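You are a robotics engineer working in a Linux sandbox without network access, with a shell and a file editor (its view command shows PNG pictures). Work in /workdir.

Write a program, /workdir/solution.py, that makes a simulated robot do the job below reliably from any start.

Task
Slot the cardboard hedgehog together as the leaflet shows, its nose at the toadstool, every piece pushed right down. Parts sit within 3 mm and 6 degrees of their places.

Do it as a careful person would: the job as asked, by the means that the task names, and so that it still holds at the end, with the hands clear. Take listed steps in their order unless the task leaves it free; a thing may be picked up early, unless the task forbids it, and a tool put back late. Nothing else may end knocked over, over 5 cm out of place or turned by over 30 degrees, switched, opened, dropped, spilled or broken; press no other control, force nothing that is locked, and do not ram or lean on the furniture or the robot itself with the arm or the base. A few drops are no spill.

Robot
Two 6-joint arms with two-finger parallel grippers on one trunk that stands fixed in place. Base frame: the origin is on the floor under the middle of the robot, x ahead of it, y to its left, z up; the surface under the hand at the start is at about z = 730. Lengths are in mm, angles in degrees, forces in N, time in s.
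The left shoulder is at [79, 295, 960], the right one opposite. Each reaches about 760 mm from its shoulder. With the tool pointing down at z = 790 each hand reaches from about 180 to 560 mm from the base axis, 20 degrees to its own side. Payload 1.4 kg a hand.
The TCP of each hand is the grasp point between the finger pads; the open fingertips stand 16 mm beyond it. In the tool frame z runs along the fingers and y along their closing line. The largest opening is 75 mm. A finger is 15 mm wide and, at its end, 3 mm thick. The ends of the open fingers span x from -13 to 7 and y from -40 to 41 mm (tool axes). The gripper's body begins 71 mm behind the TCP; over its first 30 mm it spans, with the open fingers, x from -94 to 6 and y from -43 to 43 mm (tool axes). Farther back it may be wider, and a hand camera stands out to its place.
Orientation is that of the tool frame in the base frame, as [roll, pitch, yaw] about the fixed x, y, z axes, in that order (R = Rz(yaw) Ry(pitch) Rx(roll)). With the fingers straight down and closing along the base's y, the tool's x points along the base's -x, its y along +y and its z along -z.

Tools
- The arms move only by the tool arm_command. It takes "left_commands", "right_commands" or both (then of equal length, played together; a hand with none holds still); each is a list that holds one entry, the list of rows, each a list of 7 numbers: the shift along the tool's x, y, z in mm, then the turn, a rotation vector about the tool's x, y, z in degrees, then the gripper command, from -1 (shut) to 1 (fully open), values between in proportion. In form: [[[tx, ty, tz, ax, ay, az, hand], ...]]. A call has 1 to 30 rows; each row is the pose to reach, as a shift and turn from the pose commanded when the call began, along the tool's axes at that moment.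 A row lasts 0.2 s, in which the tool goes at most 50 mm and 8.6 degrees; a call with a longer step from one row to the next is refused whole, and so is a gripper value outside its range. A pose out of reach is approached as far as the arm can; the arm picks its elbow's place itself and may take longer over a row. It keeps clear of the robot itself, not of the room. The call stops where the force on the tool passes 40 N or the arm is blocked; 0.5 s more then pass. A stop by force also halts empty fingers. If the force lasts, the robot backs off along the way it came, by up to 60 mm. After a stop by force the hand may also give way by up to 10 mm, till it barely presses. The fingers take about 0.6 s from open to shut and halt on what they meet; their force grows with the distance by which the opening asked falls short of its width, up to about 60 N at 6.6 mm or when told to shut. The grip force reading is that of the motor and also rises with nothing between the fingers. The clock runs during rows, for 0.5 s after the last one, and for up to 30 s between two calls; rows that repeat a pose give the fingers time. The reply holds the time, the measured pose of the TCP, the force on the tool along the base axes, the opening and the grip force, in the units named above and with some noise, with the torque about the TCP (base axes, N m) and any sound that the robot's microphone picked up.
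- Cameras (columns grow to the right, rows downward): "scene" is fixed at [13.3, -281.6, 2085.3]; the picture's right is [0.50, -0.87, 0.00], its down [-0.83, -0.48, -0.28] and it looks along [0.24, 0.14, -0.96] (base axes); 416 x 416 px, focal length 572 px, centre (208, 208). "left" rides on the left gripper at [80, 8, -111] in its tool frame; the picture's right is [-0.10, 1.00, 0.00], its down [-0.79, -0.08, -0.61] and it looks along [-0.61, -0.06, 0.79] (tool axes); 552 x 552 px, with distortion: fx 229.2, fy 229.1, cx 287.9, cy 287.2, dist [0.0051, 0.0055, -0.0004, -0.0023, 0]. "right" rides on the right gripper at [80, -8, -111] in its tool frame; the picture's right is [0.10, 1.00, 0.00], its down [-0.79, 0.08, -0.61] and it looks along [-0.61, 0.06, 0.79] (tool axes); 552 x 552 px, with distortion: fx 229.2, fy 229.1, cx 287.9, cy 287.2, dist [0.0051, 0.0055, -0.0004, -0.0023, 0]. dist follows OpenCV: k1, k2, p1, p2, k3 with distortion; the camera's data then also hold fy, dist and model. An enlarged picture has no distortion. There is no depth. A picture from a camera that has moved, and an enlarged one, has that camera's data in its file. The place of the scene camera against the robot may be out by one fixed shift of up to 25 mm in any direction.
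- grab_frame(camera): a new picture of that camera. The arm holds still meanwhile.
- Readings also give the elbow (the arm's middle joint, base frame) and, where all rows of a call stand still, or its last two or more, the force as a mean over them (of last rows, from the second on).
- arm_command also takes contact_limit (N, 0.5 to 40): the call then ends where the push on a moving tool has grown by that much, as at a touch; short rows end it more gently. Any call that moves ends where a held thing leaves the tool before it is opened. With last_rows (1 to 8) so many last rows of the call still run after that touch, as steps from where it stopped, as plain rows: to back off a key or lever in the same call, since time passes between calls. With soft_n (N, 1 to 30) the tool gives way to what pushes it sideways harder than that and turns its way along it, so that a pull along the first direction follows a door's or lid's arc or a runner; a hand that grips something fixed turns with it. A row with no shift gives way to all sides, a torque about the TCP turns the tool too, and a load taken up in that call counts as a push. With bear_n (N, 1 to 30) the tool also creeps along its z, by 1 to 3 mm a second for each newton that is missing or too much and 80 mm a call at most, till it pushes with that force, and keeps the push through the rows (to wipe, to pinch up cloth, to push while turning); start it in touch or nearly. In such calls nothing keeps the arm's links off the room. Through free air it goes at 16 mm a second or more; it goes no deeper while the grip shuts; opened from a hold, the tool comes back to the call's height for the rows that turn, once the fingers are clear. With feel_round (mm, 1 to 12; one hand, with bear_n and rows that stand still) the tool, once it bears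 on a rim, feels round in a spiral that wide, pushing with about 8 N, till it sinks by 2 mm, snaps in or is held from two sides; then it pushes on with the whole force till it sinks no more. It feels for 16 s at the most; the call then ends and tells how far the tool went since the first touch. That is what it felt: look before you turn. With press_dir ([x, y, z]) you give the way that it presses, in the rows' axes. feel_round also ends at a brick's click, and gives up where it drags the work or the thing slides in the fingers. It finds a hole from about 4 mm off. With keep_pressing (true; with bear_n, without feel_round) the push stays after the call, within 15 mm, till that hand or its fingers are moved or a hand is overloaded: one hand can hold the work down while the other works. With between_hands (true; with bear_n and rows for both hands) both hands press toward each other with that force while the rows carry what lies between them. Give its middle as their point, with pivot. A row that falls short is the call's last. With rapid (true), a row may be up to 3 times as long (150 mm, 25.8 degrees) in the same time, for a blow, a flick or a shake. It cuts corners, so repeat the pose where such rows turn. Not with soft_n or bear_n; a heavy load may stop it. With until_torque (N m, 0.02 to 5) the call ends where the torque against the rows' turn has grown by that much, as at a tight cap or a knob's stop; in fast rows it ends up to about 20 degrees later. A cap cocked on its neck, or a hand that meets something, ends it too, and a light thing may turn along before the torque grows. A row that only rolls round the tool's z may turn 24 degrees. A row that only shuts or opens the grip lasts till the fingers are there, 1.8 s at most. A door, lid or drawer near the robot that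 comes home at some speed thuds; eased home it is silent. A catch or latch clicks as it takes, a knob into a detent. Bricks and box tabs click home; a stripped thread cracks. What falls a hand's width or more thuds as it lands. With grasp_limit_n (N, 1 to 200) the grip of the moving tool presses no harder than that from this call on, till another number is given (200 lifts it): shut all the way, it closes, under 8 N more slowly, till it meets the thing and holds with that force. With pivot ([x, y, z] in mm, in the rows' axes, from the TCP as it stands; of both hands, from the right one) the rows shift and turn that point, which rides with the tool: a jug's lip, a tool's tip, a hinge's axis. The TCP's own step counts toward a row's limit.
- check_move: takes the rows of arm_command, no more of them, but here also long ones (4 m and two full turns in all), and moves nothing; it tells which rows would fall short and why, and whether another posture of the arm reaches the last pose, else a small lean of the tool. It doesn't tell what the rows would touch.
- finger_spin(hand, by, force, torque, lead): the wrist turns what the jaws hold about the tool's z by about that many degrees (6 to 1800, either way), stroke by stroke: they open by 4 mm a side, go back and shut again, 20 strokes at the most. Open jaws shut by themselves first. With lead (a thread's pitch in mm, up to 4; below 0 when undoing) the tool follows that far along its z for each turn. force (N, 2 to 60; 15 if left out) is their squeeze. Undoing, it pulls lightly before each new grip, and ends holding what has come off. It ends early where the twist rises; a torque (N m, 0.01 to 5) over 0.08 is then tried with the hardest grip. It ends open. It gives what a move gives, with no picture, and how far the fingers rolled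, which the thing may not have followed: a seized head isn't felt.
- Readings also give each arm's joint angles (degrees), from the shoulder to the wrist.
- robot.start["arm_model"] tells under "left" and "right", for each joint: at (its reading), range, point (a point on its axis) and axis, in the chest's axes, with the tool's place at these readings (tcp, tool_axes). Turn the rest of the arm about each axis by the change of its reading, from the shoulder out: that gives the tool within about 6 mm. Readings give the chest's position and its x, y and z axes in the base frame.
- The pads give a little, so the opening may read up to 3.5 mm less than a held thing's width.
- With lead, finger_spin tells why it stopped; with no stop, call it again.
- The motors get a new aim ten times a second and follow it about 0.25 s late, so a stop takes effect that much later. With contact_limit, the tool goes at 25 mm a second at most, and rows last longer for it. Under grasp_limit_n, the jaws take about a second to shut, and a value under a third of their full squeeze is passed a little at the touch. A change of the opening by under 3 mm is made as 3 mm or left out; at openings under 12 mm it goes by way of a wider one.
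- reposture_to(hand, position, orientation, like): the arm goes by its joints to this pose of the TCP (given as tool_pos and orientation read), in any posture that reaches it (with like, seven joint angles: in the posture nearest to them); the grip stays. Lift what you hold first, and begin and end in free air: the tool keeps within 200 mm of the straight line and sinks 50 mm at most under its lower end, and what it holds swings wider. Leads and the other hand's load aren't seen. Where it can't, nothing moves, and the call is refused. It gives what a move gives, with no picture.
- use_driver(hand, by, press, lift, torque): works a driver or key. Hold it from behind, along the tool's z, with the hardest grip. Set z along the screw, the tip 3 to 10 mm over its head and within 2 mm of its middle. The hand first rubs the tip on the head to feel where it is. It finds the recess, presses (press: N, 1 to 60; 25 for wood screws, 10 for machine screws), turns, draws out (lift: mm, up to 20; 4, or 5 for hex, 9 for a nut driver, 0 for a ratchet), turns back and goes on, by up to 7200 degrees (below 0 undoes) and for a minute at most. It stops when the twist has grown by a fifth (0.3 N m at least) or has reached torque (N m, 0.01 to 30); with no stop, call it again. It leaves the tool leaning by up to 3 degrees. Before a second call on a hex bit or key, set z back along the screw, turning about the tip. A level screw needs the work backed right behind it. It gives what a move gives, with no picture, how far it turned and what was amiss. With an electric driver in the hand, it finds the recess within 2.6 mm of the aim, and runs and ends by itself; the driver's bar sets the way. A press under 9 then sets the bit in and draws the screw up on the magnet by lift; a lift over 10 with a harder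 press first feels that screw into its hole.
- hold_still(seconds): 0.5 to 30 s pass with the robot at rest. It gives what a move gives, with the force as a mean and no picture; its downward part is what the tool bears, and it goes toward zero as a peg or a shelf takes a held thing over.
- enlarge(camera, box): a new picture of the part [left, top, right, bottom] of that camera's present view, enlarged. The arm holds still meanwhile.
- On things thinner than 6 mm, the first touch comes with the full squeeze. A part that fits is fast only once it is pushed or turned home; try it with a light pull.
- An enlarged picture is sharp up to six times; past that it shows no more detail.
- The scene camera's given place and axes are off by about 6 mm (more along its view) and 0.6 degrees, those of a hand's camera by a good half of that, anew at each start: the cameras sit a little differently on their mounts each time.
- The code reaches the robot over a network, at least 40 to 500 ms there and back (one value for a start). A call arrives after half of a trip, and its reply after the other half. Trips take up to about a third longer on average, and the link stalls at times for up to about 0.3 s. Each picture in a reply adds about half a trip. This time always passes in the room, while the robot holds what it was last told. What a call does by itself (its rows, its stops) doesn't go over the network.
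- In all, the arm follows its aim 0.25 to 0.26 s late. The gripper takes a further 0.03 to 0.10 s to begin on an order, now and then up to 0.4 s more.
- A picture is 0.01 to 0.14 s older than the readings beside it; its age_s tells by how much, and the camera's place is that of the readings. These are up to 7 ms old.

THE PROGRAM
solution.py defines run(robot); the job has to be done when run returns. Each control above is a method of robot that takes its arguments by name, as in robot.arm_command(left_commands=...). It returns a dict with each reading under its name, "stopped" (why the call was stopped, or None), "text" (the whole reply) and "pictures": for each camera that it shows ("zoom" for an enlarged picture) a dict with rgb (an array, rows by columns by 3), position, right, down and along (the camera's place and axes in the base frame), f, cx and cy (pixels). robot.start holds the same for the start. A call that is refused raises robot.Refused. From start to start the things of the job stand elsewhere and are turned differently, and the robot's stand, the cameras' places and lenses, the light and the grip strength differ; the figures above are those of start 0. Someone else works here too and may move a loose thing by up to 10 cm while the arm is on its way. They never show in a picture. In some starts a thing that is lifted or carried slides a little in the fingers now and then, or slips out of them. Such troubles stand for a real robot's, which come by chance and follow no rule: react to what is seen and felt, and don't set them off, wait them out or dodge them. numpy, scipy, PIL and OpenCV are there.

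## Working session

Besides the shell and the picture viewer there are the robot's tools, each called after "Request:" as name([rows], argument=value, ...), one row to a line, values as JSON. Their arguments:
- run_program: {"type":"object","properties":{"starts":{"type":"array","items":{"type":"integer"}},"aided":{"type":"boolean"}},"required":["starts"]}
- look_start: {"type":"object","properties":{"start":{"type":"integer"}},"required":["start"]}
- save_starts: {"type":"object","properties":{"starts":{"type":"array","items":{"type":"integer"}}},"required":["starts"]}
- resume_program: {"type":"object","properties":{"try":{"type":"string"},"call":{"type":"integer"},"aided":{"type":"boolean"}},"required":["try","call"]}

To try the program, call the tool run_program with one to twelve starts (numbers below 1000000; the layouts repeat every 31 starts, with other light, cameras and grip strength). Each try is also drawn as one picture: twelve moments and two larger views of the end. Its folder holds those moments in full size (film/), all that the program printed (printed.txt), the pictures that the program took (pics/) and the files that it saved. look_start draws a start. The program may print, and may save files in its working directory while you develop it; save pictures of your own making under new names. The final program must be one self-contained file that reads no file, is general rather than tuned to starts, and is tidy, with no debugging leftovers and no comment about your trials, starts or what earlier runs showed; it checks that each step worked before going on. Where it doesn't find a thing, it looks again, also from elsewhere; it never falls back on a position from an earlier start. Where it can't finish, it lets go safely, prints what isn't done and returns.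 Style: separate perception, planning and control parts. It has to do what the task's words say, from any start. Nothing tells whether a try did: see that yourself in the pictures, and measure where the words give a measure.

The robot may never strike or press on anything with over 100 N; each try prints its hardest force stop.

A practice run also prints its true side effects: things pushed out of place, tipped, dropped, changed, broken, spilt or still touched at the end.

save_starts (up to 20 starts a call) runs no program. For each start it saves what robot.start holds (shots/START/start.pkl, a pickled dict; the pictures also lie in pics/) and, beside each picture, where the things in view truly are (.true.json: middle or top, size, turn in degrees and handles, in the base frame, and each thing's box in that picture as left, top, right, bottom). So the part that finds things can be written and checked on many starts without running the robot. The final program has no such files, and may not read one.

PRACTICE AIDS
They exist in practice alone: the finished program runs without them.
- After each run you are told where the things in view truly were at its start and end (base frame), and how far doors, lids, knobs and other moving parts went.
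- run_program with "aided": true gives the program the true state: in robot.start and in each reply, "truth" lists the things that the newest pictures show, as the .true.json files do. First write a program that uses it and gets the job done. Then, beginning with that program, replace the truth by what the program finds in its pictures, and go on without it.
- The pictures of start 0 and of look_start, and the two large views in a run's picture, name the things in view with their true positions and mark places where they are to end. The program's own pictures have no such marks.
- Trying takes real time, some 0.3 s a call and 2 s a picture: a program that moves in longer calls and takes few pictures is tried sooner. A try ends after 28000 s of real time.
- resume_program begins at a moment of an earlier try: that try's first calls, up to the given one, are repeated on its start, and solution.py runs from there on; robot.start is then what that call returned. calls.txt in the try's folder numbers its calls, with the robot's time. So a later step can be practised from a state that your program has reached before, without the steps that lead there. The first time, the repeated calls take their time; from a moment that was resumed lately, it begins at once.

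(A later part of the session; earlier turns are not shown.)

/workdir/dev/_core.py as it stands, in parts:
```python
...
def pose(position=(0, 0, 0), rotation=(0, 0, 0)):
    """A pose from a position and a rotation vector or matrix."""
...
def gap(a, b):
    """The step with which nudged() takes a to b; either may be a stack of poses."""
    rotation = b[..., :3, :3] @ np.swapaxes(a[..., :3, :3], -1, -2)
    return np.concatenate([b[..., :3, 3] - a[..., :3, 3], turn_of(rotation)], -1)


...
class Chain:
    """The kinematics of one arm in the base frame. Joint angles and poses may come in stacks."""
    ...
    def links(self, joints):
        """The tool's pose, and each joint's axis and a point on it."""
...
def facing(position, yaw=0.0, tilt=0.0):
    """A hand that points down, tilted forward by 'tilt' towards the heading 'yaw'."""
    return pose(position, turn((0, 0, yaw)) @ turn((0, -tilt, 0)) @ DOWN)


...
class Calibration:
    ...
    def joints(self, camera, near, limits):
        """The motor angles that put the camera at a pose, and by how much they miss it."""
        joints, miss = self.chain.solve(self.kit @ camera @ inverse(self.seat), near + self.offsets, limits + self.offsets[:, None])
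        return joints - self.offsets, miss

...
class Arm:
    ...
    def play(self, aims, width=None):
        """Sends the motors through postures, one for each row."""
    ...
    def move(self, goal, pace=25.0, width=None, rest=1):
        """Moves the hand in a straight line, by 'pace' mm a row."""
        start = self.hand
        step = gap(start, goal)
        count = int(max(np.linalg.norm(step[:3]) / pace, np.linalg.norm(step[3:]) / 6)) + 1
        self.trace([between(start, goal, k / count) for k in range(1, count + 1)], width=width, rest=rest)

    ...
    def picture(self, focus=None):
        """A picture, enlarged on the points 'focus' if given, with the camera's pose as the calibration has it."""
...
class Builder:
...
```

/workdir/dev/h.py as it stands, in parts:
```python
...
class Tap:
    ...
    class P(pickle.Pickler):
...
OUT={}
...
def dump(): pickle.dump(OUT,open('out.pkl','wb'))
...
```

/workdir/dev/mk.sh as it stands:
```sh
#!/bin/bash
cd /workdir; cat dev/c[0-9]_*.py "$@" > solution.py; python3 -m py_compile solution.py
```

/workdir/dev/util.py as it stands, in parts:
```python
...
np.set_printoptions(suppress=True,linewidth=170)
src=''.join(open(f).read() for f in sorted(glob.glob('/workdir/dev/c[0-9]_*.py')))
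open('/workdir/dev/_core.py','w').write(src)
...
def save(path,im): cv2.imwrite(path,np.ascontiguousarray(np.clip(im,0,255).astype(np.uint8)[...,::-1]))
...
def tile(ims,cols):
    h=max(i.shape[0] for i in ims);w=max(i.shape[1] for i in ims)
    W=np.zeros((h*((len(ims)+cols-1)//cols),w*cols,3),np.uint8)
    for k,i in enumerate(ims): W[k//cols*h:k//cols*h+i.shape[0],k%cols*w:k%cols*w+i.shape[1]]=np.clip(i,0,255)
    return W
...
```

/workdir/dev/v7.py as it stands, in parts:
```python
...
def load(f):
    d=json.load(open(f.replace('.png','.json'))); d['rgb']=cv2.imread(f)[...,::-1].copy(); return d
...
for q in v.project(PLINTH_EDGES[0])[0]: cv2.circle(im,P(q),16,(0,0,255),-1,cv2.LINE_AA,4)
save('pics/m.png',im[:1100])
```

Request:
run_program(starts=[7,8])

```text
start 7: the program ran to its end; ended at 120 s after 118 calls; force stops 0; side effects: none; picture: runs/017_start7/film.png
truly, at the start (base frame, mm): leg arch middle [500.0, 310.0, 778.0], turned -90.0 degrees; leg arch middle [500.0, -310.0, 778.0], turned -90.0 degrees; hedgehog flank middle [350.0, 7.0, 773.0], turned -90.0 degrees; hedgehog flank middle [295.0, 7.0, 773.0], turned -90.0 degrees; yellow spiny rib middle [500.0, 220.0, 777.0], turned -90.0 degrees; orange spiny rib middle [500.0, 175.0, 781.0], turned -90.0 degrees; red spiny rib middle [335.0, 265.0, 785.0], turned -90.0 degrees; brown spiny rib middle [335.0, 175.0, 788.0], turned -90.0 degrees; brown spiny rib middle [335.0, -265.0, 788.0], turned -90.0 degrees; red spiny rib middle [335.0, -175.0, 785.0], turned -90.0 degrees; orange spiny rib middle [500.0, -220.0, 781.0], turned -90.0 degrees; yellow spiny rib middle [335.0, -220.0, 777.0], turned -90.0 degrees; ear piece middle [500.0, 265.0, 775.0], turned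 -90.0 degrees; nose piece middle [500.0, -175.0, 767.0], turned -90.0 degrees; card apple middle [335.0, -310.0, 783.0], turned 0.0 degrees; card toadstool middle [335.0, 310.0, 776.0], turned 0.0 degrees
truly, at the end (base frame, mm): leg arch middle [500.0, 310.0, 778.0], turned -90.0 degrees; leg arch middle [500.0, -310.0, 778.0], turned -90.0 degrees; hedgehog flank middle [350.0, 7.0, 773.0], turned -90.0 degrees; hedgehog flank middle [295.0, 7.0, 773.0], turned -90.0 degrees; yellow spiny rib middle [500.0, 220.0, 777.0], turned -90.0 degrees; orange spiny rib middle [500.0, 175.0, 781.0], turned -90.0 degrees; red spiny rib middle [335.0, 265.0, 785.0], turned -90.0 degrees; brown spiny rib middle [335.0, 175.0, 788.0], turned -90.0 degrees; brown spiny rib middle [335.0, -265.0, 788.0], turned -90.0 degrees; red spiny rib middle [335.0, -175.0, 785.0], turned -90.0 degrees; orange spiny rib middle [500.0, -220.0, 781.0], turned -90.0 degrees; yellow spiny rib middle [335.0, -220.0, 777.0], turned -90.0 degrees; ear piece middle [500.0, 265.0, 775.0], turned -90.0 degrees; nose piece middle [500.0, -175.0, 767.0], turned -90.0 degrees; card apple middle [335.0, -310.0, 783.0], turned 0.0 degrees; card toadstool middle [335.0, 310.0, 776.0], turned 0.0 degrees

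start 8: the program ran to its end; ended at 122 s after 118 calls; force stops 0; side effects: none; picture: runs/017_start8/film.png
truly, at the start (base frame, mm): leg arch middle [500.0, 310.0, 778.0], turned -90.0 degrees; leg arch middle [500.0, -310.0, 778.0], turned -90.0 degrees; hedgehog flank middle [350.0, 7.0, 773.0], turned -90.0 degrees; hedgehog flank middle [295.0, 7.0, 773.0], turned -90.0 degrees; yellow spiny rib middle [500.0, 220.0, 777.0], turned -90.0 degrees; orange spiny rib middle [500.0, 175.0, 781.0], turned -90.0 degrees; red spiny rib middle [335.0, 265.0, 785.0], turned -90.0 degrees; brown spiny rib middle [335.0, 175.0, 788.0], turned -90.0 degrees; brown spiny rib middle [335.0, -265.0, 788.0], turned -90.0 degrees; red spiny rib middle [335.0, -175.0, 785.0], turned -90.0 degrees; orange spiny rib middle [500.0, -220.0, 781.0], turned -90.0 degrees; yellow spiny rib middle [335.0, -220.0, 777.0], turned -90.0 degrees; ear piece middle [500.0, 265.0, 775.0], turned -90.0 degrees; nose piece middle [500.0, -175.0, 767.0], turned -90.0 degrees; card apple middle [335.0, -310.0, 783.0], turned 0.0 degrees; card toadstool middle [335.0, 310.0, 776.0], turned 0.0 degrees
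truly, at the end (base frame, mm): leg arch middle [500.0, 310.0, 778.0], turned -90.0 degrees; leg arch middle [500.0, -310.0, 778.0], turned -90.0 degrees; hedgehog flank middle [350.0, 7.0, 773.0], turned -90.0 degrees; hedgehog flank middle [295.0, 7.0, 773.0], turned -90.0 degrees; yellow spiny rib middle [500.0, 220.0, 777.0], turned -90.0 degrees; orange spiny rib middle [500.0, 175.0, 781.0], turned -90.0 degrees; red spiny rib middle [335.0, 265.0, 785.0], turned -90.0 degrees; brown spiny rib middle [335.0, 175.0, 788.0], turned -90.0 degrees; brown spiny rib middle [335.0, -265.0, 788.0], turned -90.0 degrees; red spiny rib middle [335.0, -175.0, 785.0], turned -90.0 degrees; orange spiny rib middle [500.0, -220.0, 781.0], turned -90.0 degrees; yellow spiny rib middle [335.0, -220.0, 777.0], turned -90.0 degrees; ear piece middle [500.0, 265.0, 775.0], turned -90.0 degrees; nose piece middle [500.0, -175.0, 767.0], turned -90.0 degrees; card apple middle [335.0, -310.0, 783.0], turned 0.0 degrees; card toadstool middle [335.0, 310.0, 776.0], turned 0.0 degrees
```

```bash
cd /workdir && cat > dev/pl.py <<'EOF'
import sys; sys.path.insert(0,'/workdir/dev')
from util import *
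ims=[]
for r in ('017_start7','017_start8'):
    log=pickle.load(open(f'runs/{r}/out.pkl','rb'))['log']; a0=log[0,0]
    for j in range(6):
        im=np.full((270,270,3),255,np.uint8); P=lambda a,q:(int(135+90*a),int(135-90*q))
        cv2.line(im,P(-1.5,-1.5),P(1.5,1.5),(200,200,200))
        for k in range(len(log)):
            a,q=log[k,:,j]-a0[j]
            cv2.circle(im,P(a,q),2,(255,0,0) if k<len(log)-60 else (0,0,255),-1)
            if 0<k<len(log)-60: cv2.line(im,P(a,q),P(*(log[k-1,:,j]-a0[j])),(255,0,0))
        cv2.putText(im,f'{r} J{j+1}',(5,15),0,.5,(0,0,0)); ims.append(im)
save('pics/m.png',tile(ims,6))
EOF
python3 dev/pl.py; ls -la --time-style=full-iso runs/017_start7/ runs/017_start8 | grep -E "solution|printed|film.png"
```

```text
-rw-r--r--  1 agent agent 1061119 1970-01-01 00:00:00.000000000 +0000 film.png
-rw-r--r--  1 agent agent       0 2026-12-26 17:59:15.859551915 +0000 printed.txt
-rw-r--r--  1 agent agent   61542 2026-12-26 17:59:15.579523332 +0000 solution.py
-rw-r--r--  1 agent agent 1097988 1970-01-01 00:00:00.000000000 +0000 film.png
-rw-r--r--  1 agent agent       0 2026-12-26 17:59:15.450768759 +0000 printed.txt
-rw-r--r--  1 agent agent   61542 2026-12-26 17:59:15.176048446 +0000 solution.py
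```

View /workdir/pics/m.png

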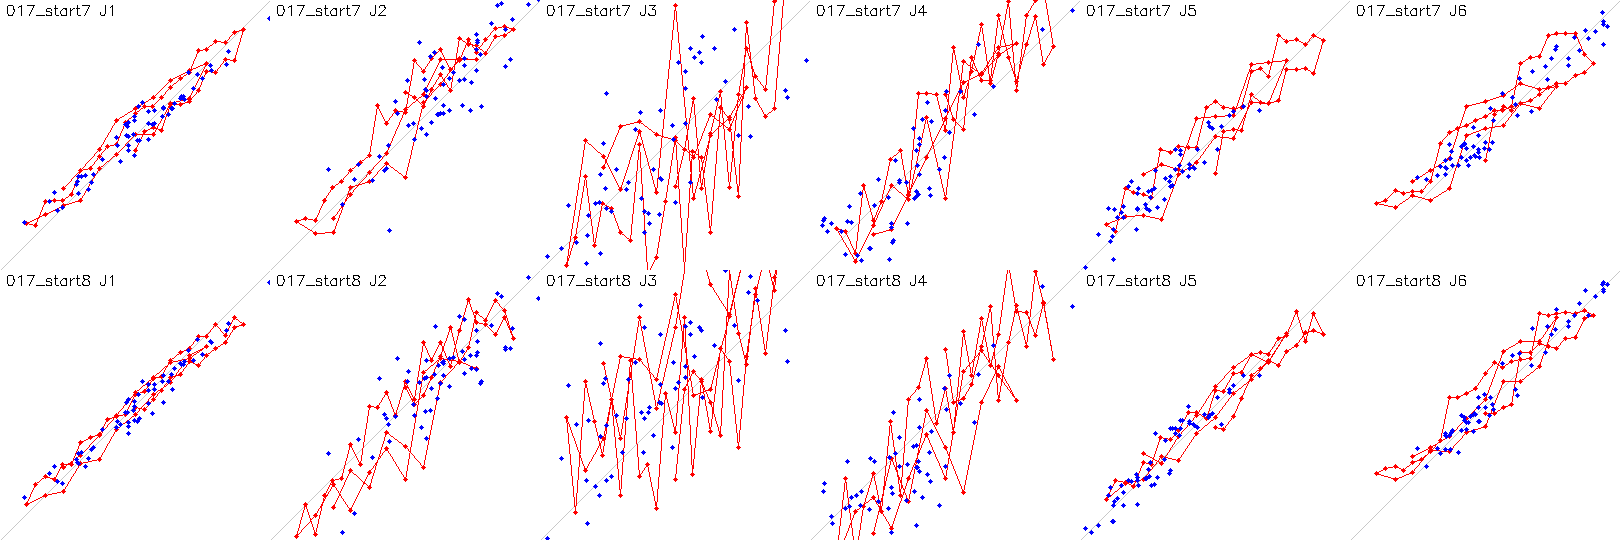

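```bash
cd /workdir && cat > dev/t4.py <<'EOF'
def run(robot):
    b=Builder(robot,pose((475,0,750))); L,R=b.arms
    R.move(facing((-150,-250,210),0,0)); L.move(facing((-150,250,210),0,0))
    rng=np.random.default_rng(0); log=[]
    note=R.note
    def n2(reply):
        note(reply); log.append(np.r_[R.aim,R.joints,np.array(reply['right_joint angles'])[R.chain.used],reply['right_tool_pos'],reply['right_orientation']])
    R.note=n2
    a=R
    a.move(facing((0,-30,170),0,15))
    for k in range(6): a.play([a.aim]); print(log[-1][6:].round(3))
    for k in range(3):
        v=a.picture(); print(a.joints.round(3), v.reported[:3,3], v.reported[:3,2])
    a0=a.aim.copy()
    seq=list(np.arange(0,1.21,.1))+list(np.arange(1.1,-1.21,-.1))+list(np.arange(-1.0,0.81,.2))+list(np.arange(.6,-.81,-.2))
    log.clear()
    for d in seq:
        a.play([a0+d]*2); log[-1][:6]=a.aim
    for k in range(40):
        a.play([a.aim*.8+a0*.2+rng.normal(0,.4,6)]*2); log[-1][:6]=a.aim
    OUT['log']=np.array(log); dump()
EOF
dev/mk.sh dev/h.py dev/t4.py
```

```text
(no output)
```

Request:
run_program(starts=[7])

```text
start 7: the program ran to its end; ended at 106 s after 107 calls; force stops 0; side effects: none; picture: runs/018_start7/film.png
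truly, at the start (base frame, mm): leg arch middle [500.0, 310.0, 778.0], turned -90.0 degrees; leg arch middle [500.0, -310.0, 778.0], turned -90.0 degrees; hedgehog flank middle [350.0, 7.0, 773.0], turned -90.0 degrees; hedgehog flank middle [295.0, 7.0, 773.0], turned -90.0 degrees; yellow spiny rib middle [500.0, 220.0, 777.0], turned -90.0 degrees; orange spiny rib middle [500.0, 175.0, 781.0], turned -90.0 degrees; red spiny rib middle [335.0, 265.0, 785.0], turned -90.0 degrees; brown spiny rib middle [335.0, 175.0, 788.0], turned -90.0 degrees; brown spiny rib middle [335.0, -265.0, 788.0], turned -90.0 degrees; red spiny rib middle [335.0, -175.0, 785.0], turned -90.0 degrees; orange spiny rib middle [500.0, -220.0, 781.0], turned -90.0 degrees; yellow spiny rib middle [335.0, -220.0, 777.0], turned -90.0 degrees; ear piece middle [500.0, 265.0, 775.0], turned -90.0 degrees; nose piece middle [500.0, -175.0, 767.0], turned -90.0 degrees; card apple middle [335.0, -310.0, 783.0], turned 0.0 degrees; card toadstool middle [335.0, 310.0, 776.0], turned 0.0 degrees
truly, at the end (base frame, mm): leg arch middle [500.0, 310.0, 778.0], turned -90.0 degrees; leg arch middle [500.0, -310.0, 778.0], turned -90.0 degrees; hedgehog flank middle [350.0, 7.0, 773.0], turned -90.0 degrees; hedgehog flank middle [295.0, 7.0, 773.0], turned -90.0 degrees; yellow spiny rib middle [500.0, 220.0, 777.0], turned -90.0 degrees; orange spiny rib middle [500.0, 175.0, 781.0], turned -90.0 degrees; red spiny rib middle [335.0, 265.0, 785.0], turned -90.0 degrees; brown spiny rib middle [335.0, 175.0, 788.0], turned -90.0 degrees; brown spiny rib middle [335.0, -265.0, 788.0], turned -90.0 degrees; red spiny rib middle [335.0, -175.0, 785.0], turned -90.0 degrees; orange spiny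 rib middle [500.0, -220.0, 781.0], turned -90.0 degrees; yellow spiny rib middle [335.0, -220.0, 777.0], turned -90.0 degrees; ear piece middle [500.0, 265.0, 775.0], turned -90.0 degrees; nose piece middle [500.0, -175.0, 767.0], turned -90.0 degrees; card apple middle [335.0, -310.0, 783.0], turned 0.0 degrees; card toadstool middle [335.0, 310.0, 776.0], turned 0.0 degrees
[  33.23    53.383   40.292   74.406   98.331   32.137   33.2     53.3     40.3     74.4     98.3     32.2    473.5    -30.     917.3   -179.4     14.5   -179.7  ]
[  33.202   53.273   40.497   74.253   98.241   32.102   33.2     53.3     40.3     74.4     98.3     32.2    473.5    -30.     917.3   -179.5     14.5   -179.7  ]
[  33.205   53.35    40.332   74.343   98.242   32.105   33.2     53.4     40.3     74.4     98.3     32.2    473.6    -29.9    917.4   -179.5     14.5   -179.7  ]
[  33.205   53.35    40.332   74.342   98.242   32.105   33.3     53.4     40.3     74.4     98.3     32.2    473.6    -29.9    917.4   -179.5     14.5   -179.7  ]
[  33.205   53.357   40.297   74.371   98.242   32.105   33.3     53.4     40.3     74.4     98.3     32.2    473.6    -29.9    917.5   -179.5     14.5   -179.7  ]
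[  33.215   53.382   40.25    74.393   98.244   32.115   33.3     53.4     40.3     74.4     98.3     32.2    473.6    -29.8    917.5   -179.5     14.5   -179.7  ]
[33.231 53.31  40.333 74.44  98.29  32.141] [ 367.4  -37.1 1004.6] [ 0.78753734  0.05545403 -0.61376688]
[33.231 53.304 40.343 74.431 98.289 32.141] [ 367.4  -37.1 1004.6] [ 0.78755857  0.05548626 -0.61373673]
[33.231 53.302 40.347 74.428 98.29  32.141] [ 367.4  -37.1 1004.6] [ 0.78758254  0.0554896  -0.61370567]
```

```bash
cd /workdir && cat runs/018_start7/printed.txt; cat > dev/pl.py <<'EOF'
import sys; sys.path.insert(0,'/workdir/dev')
from util import *
ims=[]
log=pickle.load(open(f'runs/018_start7/out.pkl','rb'))['log']; a0=log[0,:6]
for c in (6,12):
    off=np.median(log[:,c:c+6]-log[:,:6],0); print(off.round(2))
    for j in range(6):
        im=np.full((270,270,3),255,np.uint8); P=lambda a,q:(int(135+90*a),int(135-90*q))
        cv2.line(im,P(-1.5,-1.5),P(1.5,1.5),(200,200,200))
        X=np.c_[log[:,j],log[:,c+j]-off[j]]-a0[j]
        for k in range(len(log)):
            cv2.circle(im,P(*X[k]),2,(255,0,0) if k<len(log)-40 else (0,0,255),-1)
            if 0<k<len(log)-40: cv2.line(im,P(*X[k]),P(*X[k-1]),(255,0,0))
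        cv2.putText(im,f'{c} J{j+1}',(5,15),0,.5,(0,0,0)); ims.append(im)
save('pics/m.png',tile(ims,6))
EOF
python3 dev/pl.py
```

```text
[  33.23    53.383   40.292   74.406   98.331   32.137   33.2     53.3     40.3     74.4     98.3     32.2    473.5    -30.     917.3   -179.4     14.5   -179.7  ]
[  33.202   53.273   40.497   74.253   98.241   32.102   33.2     53.3     40.3     74.4     98.3     32.2    473.5    -30.     917.3   -179.5     14.5   -179.7  ]
[  33.205   53.35    40.332   74.343   98.242   32.105   33.2     53.4     40.3     74.4     98.3     32.2    473.6    -29.9    917.4   -179.5     14.5   -179.7  ]
[  33.205   53.35    40.332   74.342   98.242   32.105   33.3     53.4     40.3     74.4     98.3     32.2    473.6    -29.9    917.4   -179.5     14.5   -179.7  ]
[  33.205   53.357   40.297   74.371   98.242   32.105   33.3     53.4     40.3     74.4     98.3     32.2    473.6    -29.9    917.5   -179.5     14.5   -179.7  ]
[  33.215   53.382   40.25    74.393   98.244   32.115   33.3     53.4     40.3     74.4     98.3     32.2    473.6    -29.8    917.5   -179.5     14.5   -179.7  ]
[33.231 53.31  40.333 74.44  98.29  32.141] [ 367.4  -37.1 1004.6] [ 0.78753734  0.05545403 -0.61376688]
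[33.231 53.304 40.343 74.431 98.289 32.141] [ 367.4  -37.1 1004.6] [ 0.78755857  0.05548626 -0.61373673]
[33.231 53.302 40.347 74.428 98.29  32.141] [ 367.4  -37.1 1004.6] [ 0.78758254  0.0554896  -0.61370567]
[ 0.06  0.04  0.05 -0.02  0.09  0.05]
[ 0.09  0.14 -0.04  0.03  0.09  0.07]
```

View /workdir/pics/m.png

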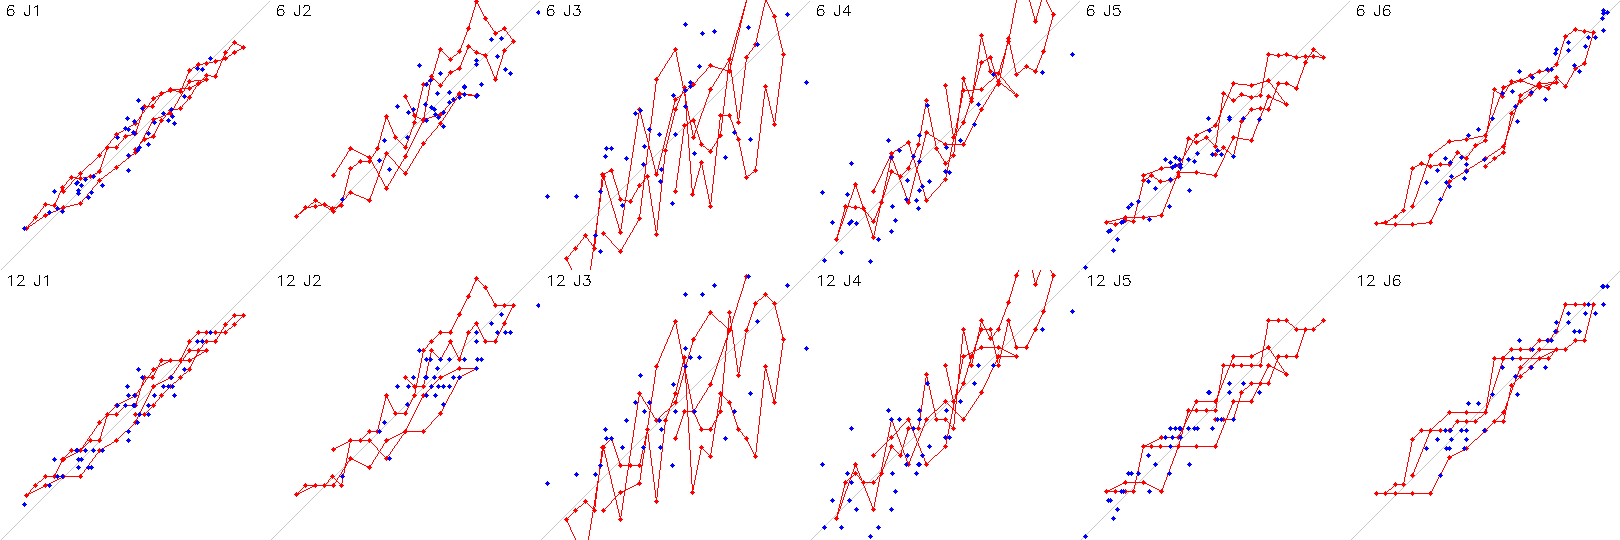

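```bash
cd /workdir && cat > dev/pl.py <<'EOF'
import sys; sys.path.insert(0,'/workdir/dev')
from util import *
ims=[]
st=pickle.load(open('shots/7/start.pkl','rb')); ch=Chain(st,'right')
log=pickle.load(open(f'runs/018_start7/out.pkl','rb'))['log']; 
A=ch.links(log[:,:6])[0]; Q=ch.links(log[:,6:12])[0]
a=gap(A[0],A); q=gap(A[0],Q)
for k in list(range(0,26))+list(range(60,72)): print(a[k].round(2),(q-a)[k].round(2))
print((q-a).std(0))
EOF
python3 dev/pl.py
```

```text
[0. 0. 0. 0. 0. 0.] [-0.21 -0.98 -1.41 -0.21  0.42  0.22]
[-1.02  0.09 -1.31 -0.22  0.2  -0.02] [ 0.51 -0.37 -1.5   0.01  0.13  0.24]
[-2.05  0.17 -2.62 -0.44  0.39 -0.04] [ 0.44 -0.35 -0.09  0.23  0.13  0.25]
[-3.07  0.24 -3.92 -0.67  0.59 -0.05] [ 0.76 -0.13 -1.69 -0.03  0.14 -0.06]
[-4.1   0.31 -5.22 -0.89  0.78 -0.07] [ 0.39 -0.4   0.8   0.    0.05 -0.09]
[-5.13  0.38 -6.51 -1.11  0.97 -0.09] [ 0.52 -0.76  0.1   0.03  0.15 -0.12]
[-6.16  0.44 -7.79 -1.34  1.16 -0.1 ] [-0.55 -0.83 -2.72 -0.04  0.46 -0.07]
[-7.2   0.5  -9.07 -1.56  1.35 -0.12] [ 0.28 -0.48 -0.44 -0.1   0.16  0.07]
[ -8.23   0.55 -10.35  -1.79   1.54  -0.13] [ 0.23 -0.23 -1.77  0.02  0.18  0.06]
[ -9.27   0.6  -11.61  -2.02   1.73  -0.15] [ 0.56 -0.88 -0.9   0.15  0.18  0.16]
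[-10.31   0.64 -12.88  -2.24   1.92  -0.16] [-0.4  -0.32  0.26  0.08 -0.01  0.2 ]
[-11.36   0.67 -14.13  -2.47   2.11  -0.17] [-0.05 -0.16 -0.18  0.02  0.    0.24]
[-12.4    0.7  -15.38  -2.7    2.3   -0.19] [ 0.89 -0.29  2.07  0.35 -0.08 -0.12]
[-11.36   0.67 -14.13  -2.47   2.11  -0.17] [ 1.35  0.24  3.02  0.32 -0.19 -0.19]
[-10.31   0.64 -12.88  -2.24   1.92  -0.16] [ 0.7  -0.22  0.46  0.09  0.   -0.3 ]
[ -9.27   0.6  -11.61  -2.02   1.73  -0.15] [ 1.06  0.42  1.9   0.06 -0.11 -0.27]
[ -8.23   0.55 -10.35  -1.79   1.54  -0.13] [ 0.62  0.37 -0.57 -0.27  0.07 -0.01]
[-7.2   0.5  -9.07 -1.56  1.35 -0.12] [ 0.39  0.72 -1.24 -0.3  -0.04  0.02]
[-6.16  0.44 -7.79 -1.34  1.16 -0.1 ] [ 0.35  0.78 -1.52 -0.33 -0.14 -0.05]
[-5.13  0.38 -6.51 -1.11  0.97 -0.09] [-0.38  0.24 -2.1  -0.16  0.25 -0.17]
[-4.1   0.31 -5.22 -0.89  0.78 -0.07] [-0.01  1.4   0.2  -0.09  0.05 -0.11]
[-3.07  0.24 -3.92 -0.67  0.59 -0.05] [ 0.56  2.07 -0.39 -0.03 -0.26 -0.16]
[-2.05  0.17 -2.62 -0.44  0.39 -0.04] [ 0.34  1.25  0.31 -0.15 -0.17 -0.15]
[-1.02  0.09 -1.31 -0.22  0.2  -0.02] [-0.79  1.03 -2.8  -0.37 -0.07 -0.27]
[0. 0. 0. 0. 0. 0.] [-0.11  0.82 -0.61  0.08 -0.07  0.09]
[ 1.02 -0.09  1.32  0.22 -0.2   0.02] [-0.13  0.81 -0.83 -0.14 -0.08  0.08]
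[ 4.4   0.65  3.14  1.17 -0.47 -0.38] [ 0.69  1.66  0.04  0.26 -0.12 -0.06]
[ 0.94 -1.61  1.32  1.03  0.62 -1.05] [-0.75  0.93 -0.24 -0.07  0.    0.37]
[-0.9   1.74 -2.    0.39  0.42 -1.19] [ 0.59 -0.42 -0.91  0.19  0.1   0.01]
[-3.23  7.41 -6.5   0.27  0.49 -0.48] [-0.37  0.11  2.39  0.1  -0.17 -0.05]
[-2.48  2.12 -7.35  0.2   1.16 -0.55] [-0.83  1.9  -2.46 -0.11 -0.03  0.04]
[-1.98 -0.64 -5.15  0.01  0.88 -0.54] [-0.53  1.46 -1.66 -0.31  0.15  0.03]
[-2.56  5.53 -9.46  0.11  0.61 -0.07] [-0.05 -1.02  0.14 -0.13  0.02 -0.16]
[-4.54  8.16 -8.73  0.43  0.59  0.04] [-0.07 -0.34  0.62 -0.34  0.03 -0.05]
[ -3.87   6.76 -13.91   0.01   1.07   0.51] [ 0.07 -0.04  0.3  -0.22 -0.25 -0.19]
[ -3.85   1.21 -14.36  -0.13   1.85  -0.71] [-1.26  2.21 -2.25 -0.27 -0.13  0.18]
[ -1.26   0.94 -15.87  -0.17   1.56  -1.1 ] [-1.05  2.28 -1.14 -0.03 -0.13  0.32]
[ 2.84  3.54 -8.16  0.54  0.03 -1.23] [-1.65  0.87 -3.16 -0.26  0.29  0.08]
[0.74755073 0.95970587 1.44427987 0.1926082  0.16674974 0.18602163]
```

```bash
cd /workdir && cat > dev/t4.py <<'EOF'
def run(robot):
    b=Builder(robot,pose((475,0,750))); L,R=b.arms
    R.move(facing((-150,-250,210),0,0)); L.move(facing((-150,250,210),0,0))
    R.move(facing((0,-30,170),0,0))
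    log=[]
    for row,n in (([0,0,1,0,0,0],16),([0,0,-1,0,0,0],8),([1,0,0,0,0,0],12),([0,0,0,0,.1,0],16),([0,0,0,0,0,.1],14)):
        print(row)
        for k in range(n):
            r=robot.arm_command(right_commands=[[row+[1]]*2])
            print(np.array(r['right_tool_pos']),np.array(r['right_orientation']),np.array(r['right_joint angles'])[R.chain.used])
EOF
dev/mk.sh dev/h.py dev/t4.py
```

```text
(no output)
```

Request:
run_program(starts=[7])

```text
start 7: the program crashed; ended at 3 s after 2 calls; force stops 0; side effects: none; picture: runs/019_start7/film.png
truly, at the start (base frame, mm): leg arch middle [500.0, 310.0, 778.0], turned -90.0 degrees; leg arch middle [500.0, -310.0, 778.0], turned -90.0 degrees; hedgehog flank middle [350.0, 7.0, 773.0], turned -90.0 degrees; hedgehog flank middle [295.0, 7.0, 773.0], turned -90.0 degrees; yellow spiny rib middle [500.0, 220.0, 777.0], turned -90.0 degrees; orange spiny rib middle [500.0, 175.0, 781.0], turned -90.0 degrees; red spiny rib middle [335.0, 265.0, 785.0], turned -90.0 degrees; brown spiny rib middle [335.0, 175.0, 788.0], turned -90.0 degrees; brown spiny rib middle [335.0, -265.0, 788.0], turned -90.0 degrees; red spiny rib middle [335.0, -175.0, 785.0], turned -90.0 degrees; orange spiny rib middle [500.0, -220.0, 781.0], turned -90.0 degrees; yellow spiny rib middle [335.0, -220.0, 777.0], turned -90.0 degrees; ear piece middle [500.0, 265.0, 775.0], turned -90.0 degrees; nose piece middle [500.0, -175.0, 767.0], turned -90.0 degrees; card apple middle [335.0, -310.0, 783.0], turned 0.0 degrees; card toadstool middle [335.0, 310.0, 776.0], turned 0.0 degrees
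truly, at the end (base frame, mm): leg arch middle [500.0, 310.0, 778.0], turned -90.0 degrees; leg arch middle [500.0, -310.0, 778.0], turned -90.0 degrees; hedgehog flank middle [350.0, 7.0, 773.0], turned -90.0 degrees; hedgehog flank middle [295.0, 7.0, 773.0], turned -90.0 degrees; yellow spiny rib middle [500.0, 220.0, 777.0], turned -90.0 degrees; orange spiny rib middle [500.0, 175.0, 781.0], turned -90.0 degrees; red spiny rib middle [335.0, 265.0, 785.0], turned -90.0 degrees; brown spiny rib middle [335.0, 175.0, 788.0], turned -90.0 degrees; brown spiny rib middle [335.0, -265.0, 788.0], turned -90.0 degrees; red spiny rib middle [335.0, -175.0, 785.0], turned -90.0 degrees; orange spiny rib middle [500.0, -220.0, 781.0], turned -90.0 degrees; yellow spiny rib middle [335.0, -220.0, 777.0], turned -90.0 degrees; ear piece middle [500.0, 265.0, 775.0], turned -90.0 degrees; nose piece middle [500.0, -175.0, 767.0], turned -90.0 degrees; card apple middle [335.0, -310.0, 783.0], turned 0.0 degrees; card toadstool middle [335.0, 310.0, 776.0], turned 0.0 degrees
Traceback (most recent call last):
  File "solution.py", line 1209, in run
    R.move(facing((0,-30,170),0,0))
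    ~~~~~~^^^^^^^^^^^^^^^^^^^^^^^^^
  File "solution.py", line 901, in move
    self.trace([between(start, goal, k / count) for k in range(1, count + 1)], width=width, rest=rest)
    ~~~~~~~~~~^^^^^^^^^^^^^^^^^^^^^^^^^^^^^^^^^^^^^^^^^^^^^^^^^^^^^^^^^^^^^^^^^^^^^^^^^^^^^^^^^^^^^^^^
  File "solution.py", line 887, in trace
    raise Trouble(f"the {self.side} arm can't reach far enough")
<run_path>.Trouble: the right arm can't reach far enough
```

```bash
cd /workdir && cat runs/019_start7/printed.txt
```

```text
Traceback (most recent call last):
  File "solution.py", line 1209, in run
    R.move(facing((0,-30,170),0,0))
    ~~~~~~^^^^^^^^^^^^^^^^^^^^^^^^^
  File "solution.py", line 901, in move
    self.trace([between(start, goal, k / count) for k in range(1, count + 1)], width=width, rest=rest)
    ~~~~~~~~~~^^^^^^^^^^^^^^^^^^^^^^^^^^^^^^^^^^^^^^^^^^^^^^^^^^^^^^^^^^^^^^^^^^^^^^^^^^^^^^^^^^^^^^^^
  File "solution.py", line 887, in trace
    raise Trouble(f"the {self.side} arm can't reach far enough")
<run_path>.Trouble: the right arm can't reach far enough
```

```bash
cd /workdir && sed -i 's/R.move(facing((0,-30,170),0,0))/R.move(facing((0,-30,130),0,15))/' dev/t4.py && dev/mk.sh dev/h.py dev/t4.py
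```

```text
(no output)
```

Request:
run_program(starts=[7])

```text
start 7: the program ran to its end; ended at 72 s after 69 calls; force stops 0; side effects: none; picture: runs/020_start7/film.png
truly, at the start (base frame, mm): leg arch middle [500.0, 310.0, 778.0], turned -90.0 degrees; leg arch middle [500.0, -310.0, 778.0], turned -90.0 degrees; hedgehog flank middle [350.0, 7.0, 773.0], turned -90.0 degrees; hedgehog flank middle [295.0, 7.0, 773.0], turned -90.0 degrees; yellow spiny rib middle [500.0, 220.0, 777.0], turned -90.0 degrees; orange spiny rib middle [500.0, 175.0, 781.0], turned -90.0 degrees; red spiny rib middle [335.0, 265.0, 785.0], turned -90.0 degrees; brown spiny rib middle [335.0, 175.0, 788.0], turned -90.0 degrees; brown spiny rib middle [335.0, -265.0, 788.0], turned -90.0 degrees; red spiny rib middle [335.0, -175.0, 785.0], turned -90.0 degrees; orange spiny rib middle [500.0, -220.0, 781.0], turned -90.0 degrees; yellow spiny rib middle [335.0, -220.0, 777.0], turned -90.0 degrees; ear piece middle [500.0, 265.0, 775.0], turned -90.0 degrees; nose piece middle [500.0, -175.0, 767.0], turned -90.0 degrees; card apple middle [335.0, -310.0, 783.0], turned 0.0 degrees; card toadstool middle [335.0, 310.0, 776.0], turned 0.0 degrees
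truly, at the end (base frame, mm): leg arch middle [500.0, 310.0, 778.0], turned -90.0 degrees; leg arch middle [500.0, -310.0, 778.0], turned -90.0 degrees; hedgehog flank middle [350.0, 7.0, 773.0], turned -90.0 degrees; hedgehog flank middle [295.0, 7.0, 773.0], turned -90.0 degrees; yellow spiny rib middle [500.0, 220.0, 777.0], turned -90.0 degrees; orange spiny rib middle [500.0, 175.0, 781.0], turned -90.0 degrees; red spiny rib middle [335.0, 265.0, 785.0], turned -90.0 degrees; brown spiny rib middle [335.0, 175.0, 788.0], turned -90.0 degrees; brown spiny rib middle [335.0, -265.0, 788.0], turned -90.0 degrees; red spiny rib middle [335.0, -175.0, 785.0], turned -90.0 degrees; orange spiny rib middle [500.0, -220.0, 781.0], turned -90.0 degrees; yellow spiny rib middle [335.0, -220.0, 777.0], turned -90.0 degrees; ear piece middle [500.0, 265.0, 775.0], turned -90.0 degrees; nose piece middle [500.0, -175.0, 767.0], turned -90.0 degrees; card apple middle [335.0, -310.0, 783.0], turned 0.0 degrees; card toadstool middle [335.0, 310.0, 776.0], turned 0.0 degrees
66.3] [-179.8   14.5 -179.7] [33.6 49.9 58.3 59.7 98.1 32.5]
[465.2 -30.6 865.8] [-179.8   14.5 -179.7] [33.6 49.6 58.9 59.5 98.1 32.6]
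[464.6 -30.  865.3] [-179.8   14.5 -179.7] [33.7 49.6 59.1 59.3 98.1 32.7]
[0, 0, 0, 0, 0.1, 0]
[464.3 -29.5 865.3] [-179.8   14.5 -179.8] [33.8 49.6 59.1 59.3 98.1 32.7]
[463.1 -29.5 865.2] [-179.8   14.5 -179.8] [33.8 49.3 59.6 59.1 98.1 32.8]
[463.1 -29.6 865.2] [-179.8   14.5 -179.8] [33.8 49.3 59.6 59.1 98.1 32.8]
[463.7 -29.6 868.7] [-179.8   14.4 -179.8] [33.8 49.3 58.7 59.9 98.1 32.7]
[464.3 -29.  869.8] [-179.9   14.6 -179.8] [33.8 49.3 58.4 60.1 98.1 32.8]
[464.3 -29.  869.8] [-179.9   14.6 -179.8] [33.8 49.3 58.4 60.1 98.1 32.8]
[464.2 -29.  870.5] [-179.8   14.3 -179.9] [33.8 49.6 57.7 60.7 98.1 32.9]
[465.  -28.4 869.8] [-179.8   14.3 -179.9] [33.8 50.  57.2 60.9 98.1 32.9]
[465.  -28.4 869.9] [-179.8   14.3 -179.9] [33.8 50.  57.2 60.9 98.1 32.9]
[465.  -28.6 869.9] [-179.8   14.3 -179.9] [33.8 50.  57.2 60.9 98.1 32.9]
[465.  -28.6 869.9] [-179.8   14.3 -179.9] [33.8 50.  57.2 60.9 98.1 32.9]
[464.  -28.9 870.6] [-179.8   13.8 -179.9] [33.7 50.2 56.8 61.6 97.7 32.8]
[464.  -28.9 870.6] [-179.8   13.8 -179.9] [33.7 50.2 56.8 61.6 97.7 32.8]
[464.  -28.9 870.6] [-179.8   13.8 -179.9] [33.7 50.2 56.8 61.6 97.7 32.8]
[464.  -28.8 870.7] [-179.8   13.8 -179.9] [33.7 50.2 56.7 61.6 97.7 32.8]
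[464.  -28.8 870.7] [-179.8   13.8 -179.9] [33.7 50.2 56.7 61.6 97.7 32.8]
[0, 0, 0, 0, 0, 0.1]
[464.1 -28.9 870.6] [-179.8   13.8 -179.9] [33.7 50.2 56.7 61.6 97.7 32.8]
[464.1 -28.9 870.6] [-179.8   13.8 -179.9] [33.7 50.2 56.7 61.6 97.7 32.8]
[464.5 -28.  870.1] [-179.9   13.6  179.8] [33.7 50.7 55.9 62.1 97.6 33.2]
[464.4 -28.6 868.7] [-179.8   13.4  179.8] [33.6 50.8 56.1 62.  97.6 33.1]
[464.4 -28.6 868.7] [-179.8   13.4  179.8] [33.6 50.8 56.1 62.  97.6 33.1]
[464.3 -28.6 868.7] [-179.8   13.4  179.8] [33.6 50.8 56.1 62.  97.6 33.1]
[464.1 -28.2 868.6] [-179.9   13.4  179.5] [33.7 50.8 56.1 62.  97.6 33.5]
[464.1 -28.2 868.6] [-179.9   13.4  179.5] [33.7 50.8 56.1 62.  97.6 33.5]
[464.1 -28.2 868.7] [-179.9   13.4  179.5] [33.7 50.8 56.1 62.  97.6 33.5]
[464.3 -28.4 868.7] [-179.9   13.4  179.2] [33.6 50.8 56.1 62.  97.6 33.7]
[465.  -27.6 870. ] [-180.    13.5  179.2] [33.7 50.8 55.7 62.2 97.6 33.8]
[465.1 -28.1 870. ] [-180.    13.5  179.1] [33.6 50.8 55.7 62.3 97.6 33.8]
[465.1 -28.1 869.9] [-180.    13.5  179.1] [33.6 50.9 55.7 62.3 97.6 33.8]
[464.4 -28.  868.4] [180.   13.4 178.8] [33.6 50.9 56.  62.1 97.6 34.1]
```

```bash
cd /workdir && cat runs/020_start7/printed.txt
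```

```text
[0, 0, 1, 0, 0, 0]
[475.2 -27.9 881.3] [ 179.8   15.3 -179.9] [33.3 51.2 52.5 63.3 98.1 32.2]
[474.6 -28.5 880. ] [ 179.8   15.2 -179.9] [33.2 51.3 52.7 63.1 98.1 32.2]
[475.1 -28.4 878.9] [ 179.9   15.1 -179.9] [33.2 51.4 52.7 63.1 98.1 32.2]
[474.5 -28.7 877. ] [ 180.    15.  -179.9] [33.2 51.5 52.9 62.9 98.1 32.2]
[474.7 -28.5 876.7] [ 179.9   15.  -179.9] [33.2 51.5 53.  62.8 98.1 32.2]
[475.6 -28.7 876.6] [ 179.9   15.1 -179.9] [33.1 51.5 53.  62.6 98.1 32.2]
[475.9 -28.4 876. ] [ 179.8   15.2 -179.9] [33.2 51.6 53.  62.5 98.1 32.2]
[475.9 -28.9 874.2] [ 180.    15.  -179.9] [33.1 51.8 53.1 62.5 98.1 32.2]
[476.  -28.8 872.4] [ 180.    15.  -179.9] [33.1 51.9 53.3 62.2 98.1 32.2]
[476.  -28.8 872.4] [ 180.    15.  -179.9] [33.1 51.9 53.3 62.2 98.1 32.2]
[476.3 -28.6 871.4] [ 180.    15.  -179.9] [33.1 52.1 53.2 62.  98.1 32.2]
[477.  -27.9 870.2] [ 179.8   15.2 -179.9] [33.2 52.1 53.4 61.6 98.1 32.2]
[477.  -27.9 870.2] [ 179.9   15.2 -179.9] [33.2 52.1 53.4 61.6 98.1 32.2]
[477.3 -28.2 868.1] [ 179.9   15.1 -180. ] [33.1 52.2 53.6 61.4 98.1 32.1]
[477.5 -28.4 867.4] [ 179.9   15.1 -180. ] [33.1 52.3 53.6 61.3 98.1 32.1]
[478.  -27.9 867.1] [ 179.8   15.2 -180. ] [33.1 52.3 53.7 61.  98.1 32.1]
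[0, 0, -1, 0, 0, 0]
[477.9 -27.6 867.2] [ 179.8   15.2 -180. ] [33.1 52.3 53.7 61.  98.1 32.1]
[477.5 -27.6 867.5] [ 179.9   15.1 -179.9] [33.1 52.3 53.7 61.1 98.1 32.1]
[477.7 -28.3 867.4] [ 179.9   15.1 -180. ] [33.1 52.3 53.7 61.2 98.1 32.1]
[477.7 -28.4 869. ] [ 179.9   15.1 -180. ] [33.1 52.3 53.3 61.6 98.1 32.1]
[477.5 -28.1 869.1] [ 179.9   15.1 -179.9] [33.1 52.3 53.3 61.6 98.1 32.1]
[476.5 -28.3 868.9] [-180.    14.9 -179.9] [33.1 52.3 53.3 61.8 98.1 32.1]
[476.5 -28.3 868.9] [-180.    14.9 -179.9] [33.1 52.3 53.3 61.8 98.1 32.1]
[476.  -28.7 870.5] [-179.9   14.8 -179.8] [33.2 52.3 53.  62.3 98.1 32.1]
[1, 0, 0, 0, 0, 0]
[476.  -28.6 870. ] [-179.9   14.8 -179.8] [33.2 52.3 53.1 62.2 98.1 32.1]
[473.9 -29.2 867.7] [-179.7   14.5 -179.8] [33.2 52.  54.1 61.7 98.1 32.1]
[473.9 -29.3 867.6] [-179.7   14.5 -179.8] [33.2 52.  54.1 61.7 98.1 32.1]
[472.6 -29.5 867.6] [-179.7   14.5 -179.7] [33.3 51.7 54.7 61.5 98.1 32.2]
[471.2 -29.5 866.3] [-179.7   14.5 -179.7] [33.3 51.4 55.5 61.  98.1 32.3]
[470.  -30.3 866. ] [-179.7   14.4 -179.7] [33.4 51.  56.3 60.7 98.1 32.3]
[470.2 -30.1 867. ] [-179.7   14.5 -179.7] [33.4 50.9 56.4 60.7 98.1 32.3]
[468.5 -29.8 866.1] [-179.8   14.5 -179.7] [33.5 50.6 57.1 60.2 98.1 32.4]
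[467.5 -30.1 866.2] [-179.7   14.5 -179.7] [33.5 50.2 57.7 60.  98.1 32.4]
[466.7 -30.3 866.3] [-179.8   14.5 -179.7] [33.6 49.9 58.3 59.7 98.1 32.5]
[465.2 -30.6 865.8] [-179.8   14.5 -179.7] [33.6 49.6 58.9 59.5 98.1 32.6]
[464.6 -30.  865.3] [-179.8   14.5 -179.7] [33.7 49.6 59.1 59.3 98.1 32.7]
[0, 0, 0, 0, 0.1, 0]
[464.3 -29.5 865.3] [-179.8   14.5 -179.8] [33.8 49.6 59.1 59.3 98.1 32.7]
[463.1 -29.5 865.2] [-179.8   14.5 -179.8] [33.8 49.3 59.6 59.1 98.1 32.8]
[463.1 -29.6 865.2] [-179.8   14.5 -179.8] [33.8 49.3 59.6 59.1 98.1 32.8]
[463.7 -29.6 868.7] [-179.8   14.4 -179.8] [33.8 49.3 58.7 59.9 98.1 32.7]
[464.3 -29.  869.8] [-179.9   14.6 -179.8] [33.8 49.3 58.4 60.1 98.1 32.8]
[464.3 -29.  869.8] [-179.9   14.6 -179.8] [33.8 49.3 58.4 60.1 98.1 32.8]
[464.2 -29.  870.5] [-179.8   14.3 -179.9] [33.8 49.6 57.7 60.7 98.1 32.9]
[465.  -28.4 869.8] [-179.8   14.3 -179.9] [33.8 50.  57.2 60.9 98.1 32.9]
[465.  -28.4 869.9] [-179.8   14.3 -179.9] [33.8 50.  57.2 60.9 98.1 32.9]
[465.  -28.6 869.9] [-179.8   14.3 -179.9] [33.8 50.  57.2 60.9 98.1 32.9]
[465.  -28.6 869.9] [-179.8   14.3 -179.9] [33.8 50.  57.2 60.9 98.1 32.9]
[464.  -28.9 870.6] [-179.8   13.8 -179.9] [33.7 50.2 56.8 61.6 97.7 32.8]
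[464.  -28.9 870.6] [-179.8   13.8 -179.9] [33.7 50.2 56.8 61.6 97.7 32.8]
[464.  -28.9 870.6] [-179.8   13.8 -179.9] [33.7 50.2 56.8 61.6 97.7 32.8]
[464.  -28.8 870.7] [-179.8   13.8 -179.9] [33.7 50.2 56.7 61.6 97.7 32.8]
[464.  -28.8 870.7] [-179.8   13.8 -179.9] [33.7 50.2 56.7 61.6 97.7 32.8]
[0, 0, 0, 0, 0, 0.1]
[464.1 -28.9 870.6] [-179.8   13.8 -179.9] [33.7 50.2 56.7 61.6 97.7 32.8]
[464.1 -28.9 870.6] [-179.8   13.8 -179.9] [33.7 50.2 56.7 61.6 97.7 32.8]
[464.5 -28.  870.1] [-179.9   13.6  179.8] [33.7 50.7 55.9 62.1 97.6 33.2]
[464.4 -28.6 868.7] [-179.8   13.4  179.8] [33.6 50.8 56.1 62.  97.6 33.1]
[464.4 -28.6 868.7] [-179.8   13.4  179.8] [33.6 50.8 56.1 62.  97.6 33.1]
[464.3 -28.6 868.7] [-179.8   13.4  179.8] [33.6 50.8 56.1 62.  97.6 33.1]
[464.1 -28.2 868.6] [-179.9   13.4  179.5] [33.7 50.8 56.1 62.  97.6 33.5]
[464.1 -28.2 868.6] [-179.9   13.4  179.5] [33.7 50.8 56.1 62.  97.6 33.5]
[464.1 -28.2 868.7] [-179.9   13.4  179.5] [33.7 50.8 56.1 62.  97.6 33.5]
[464.3 -28.4 868.7] [-179.9   13.4  179.2] [33.6 50.8 56.1 62.  97.6 33.7]
[465.  -27.6 870. ] [-180.    13.5  179.2] [33.7 50.8 55.7 62.2 97.6 33.8]
[465.1 -28.1 870. ] [-180.    13.5  179.1] [33.6 50.8 55.7 62.3 97.6 33.8]
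[465.1 -28.1 869.9] [-180.    13.5  179.1] [33.6 50.9 55.7 62.3 97.6 33.8]
[464.4 -28.  868.4] [180.   13.4 178.8] [33.6 50.9 56.  62.1 97.6 34.1]
```

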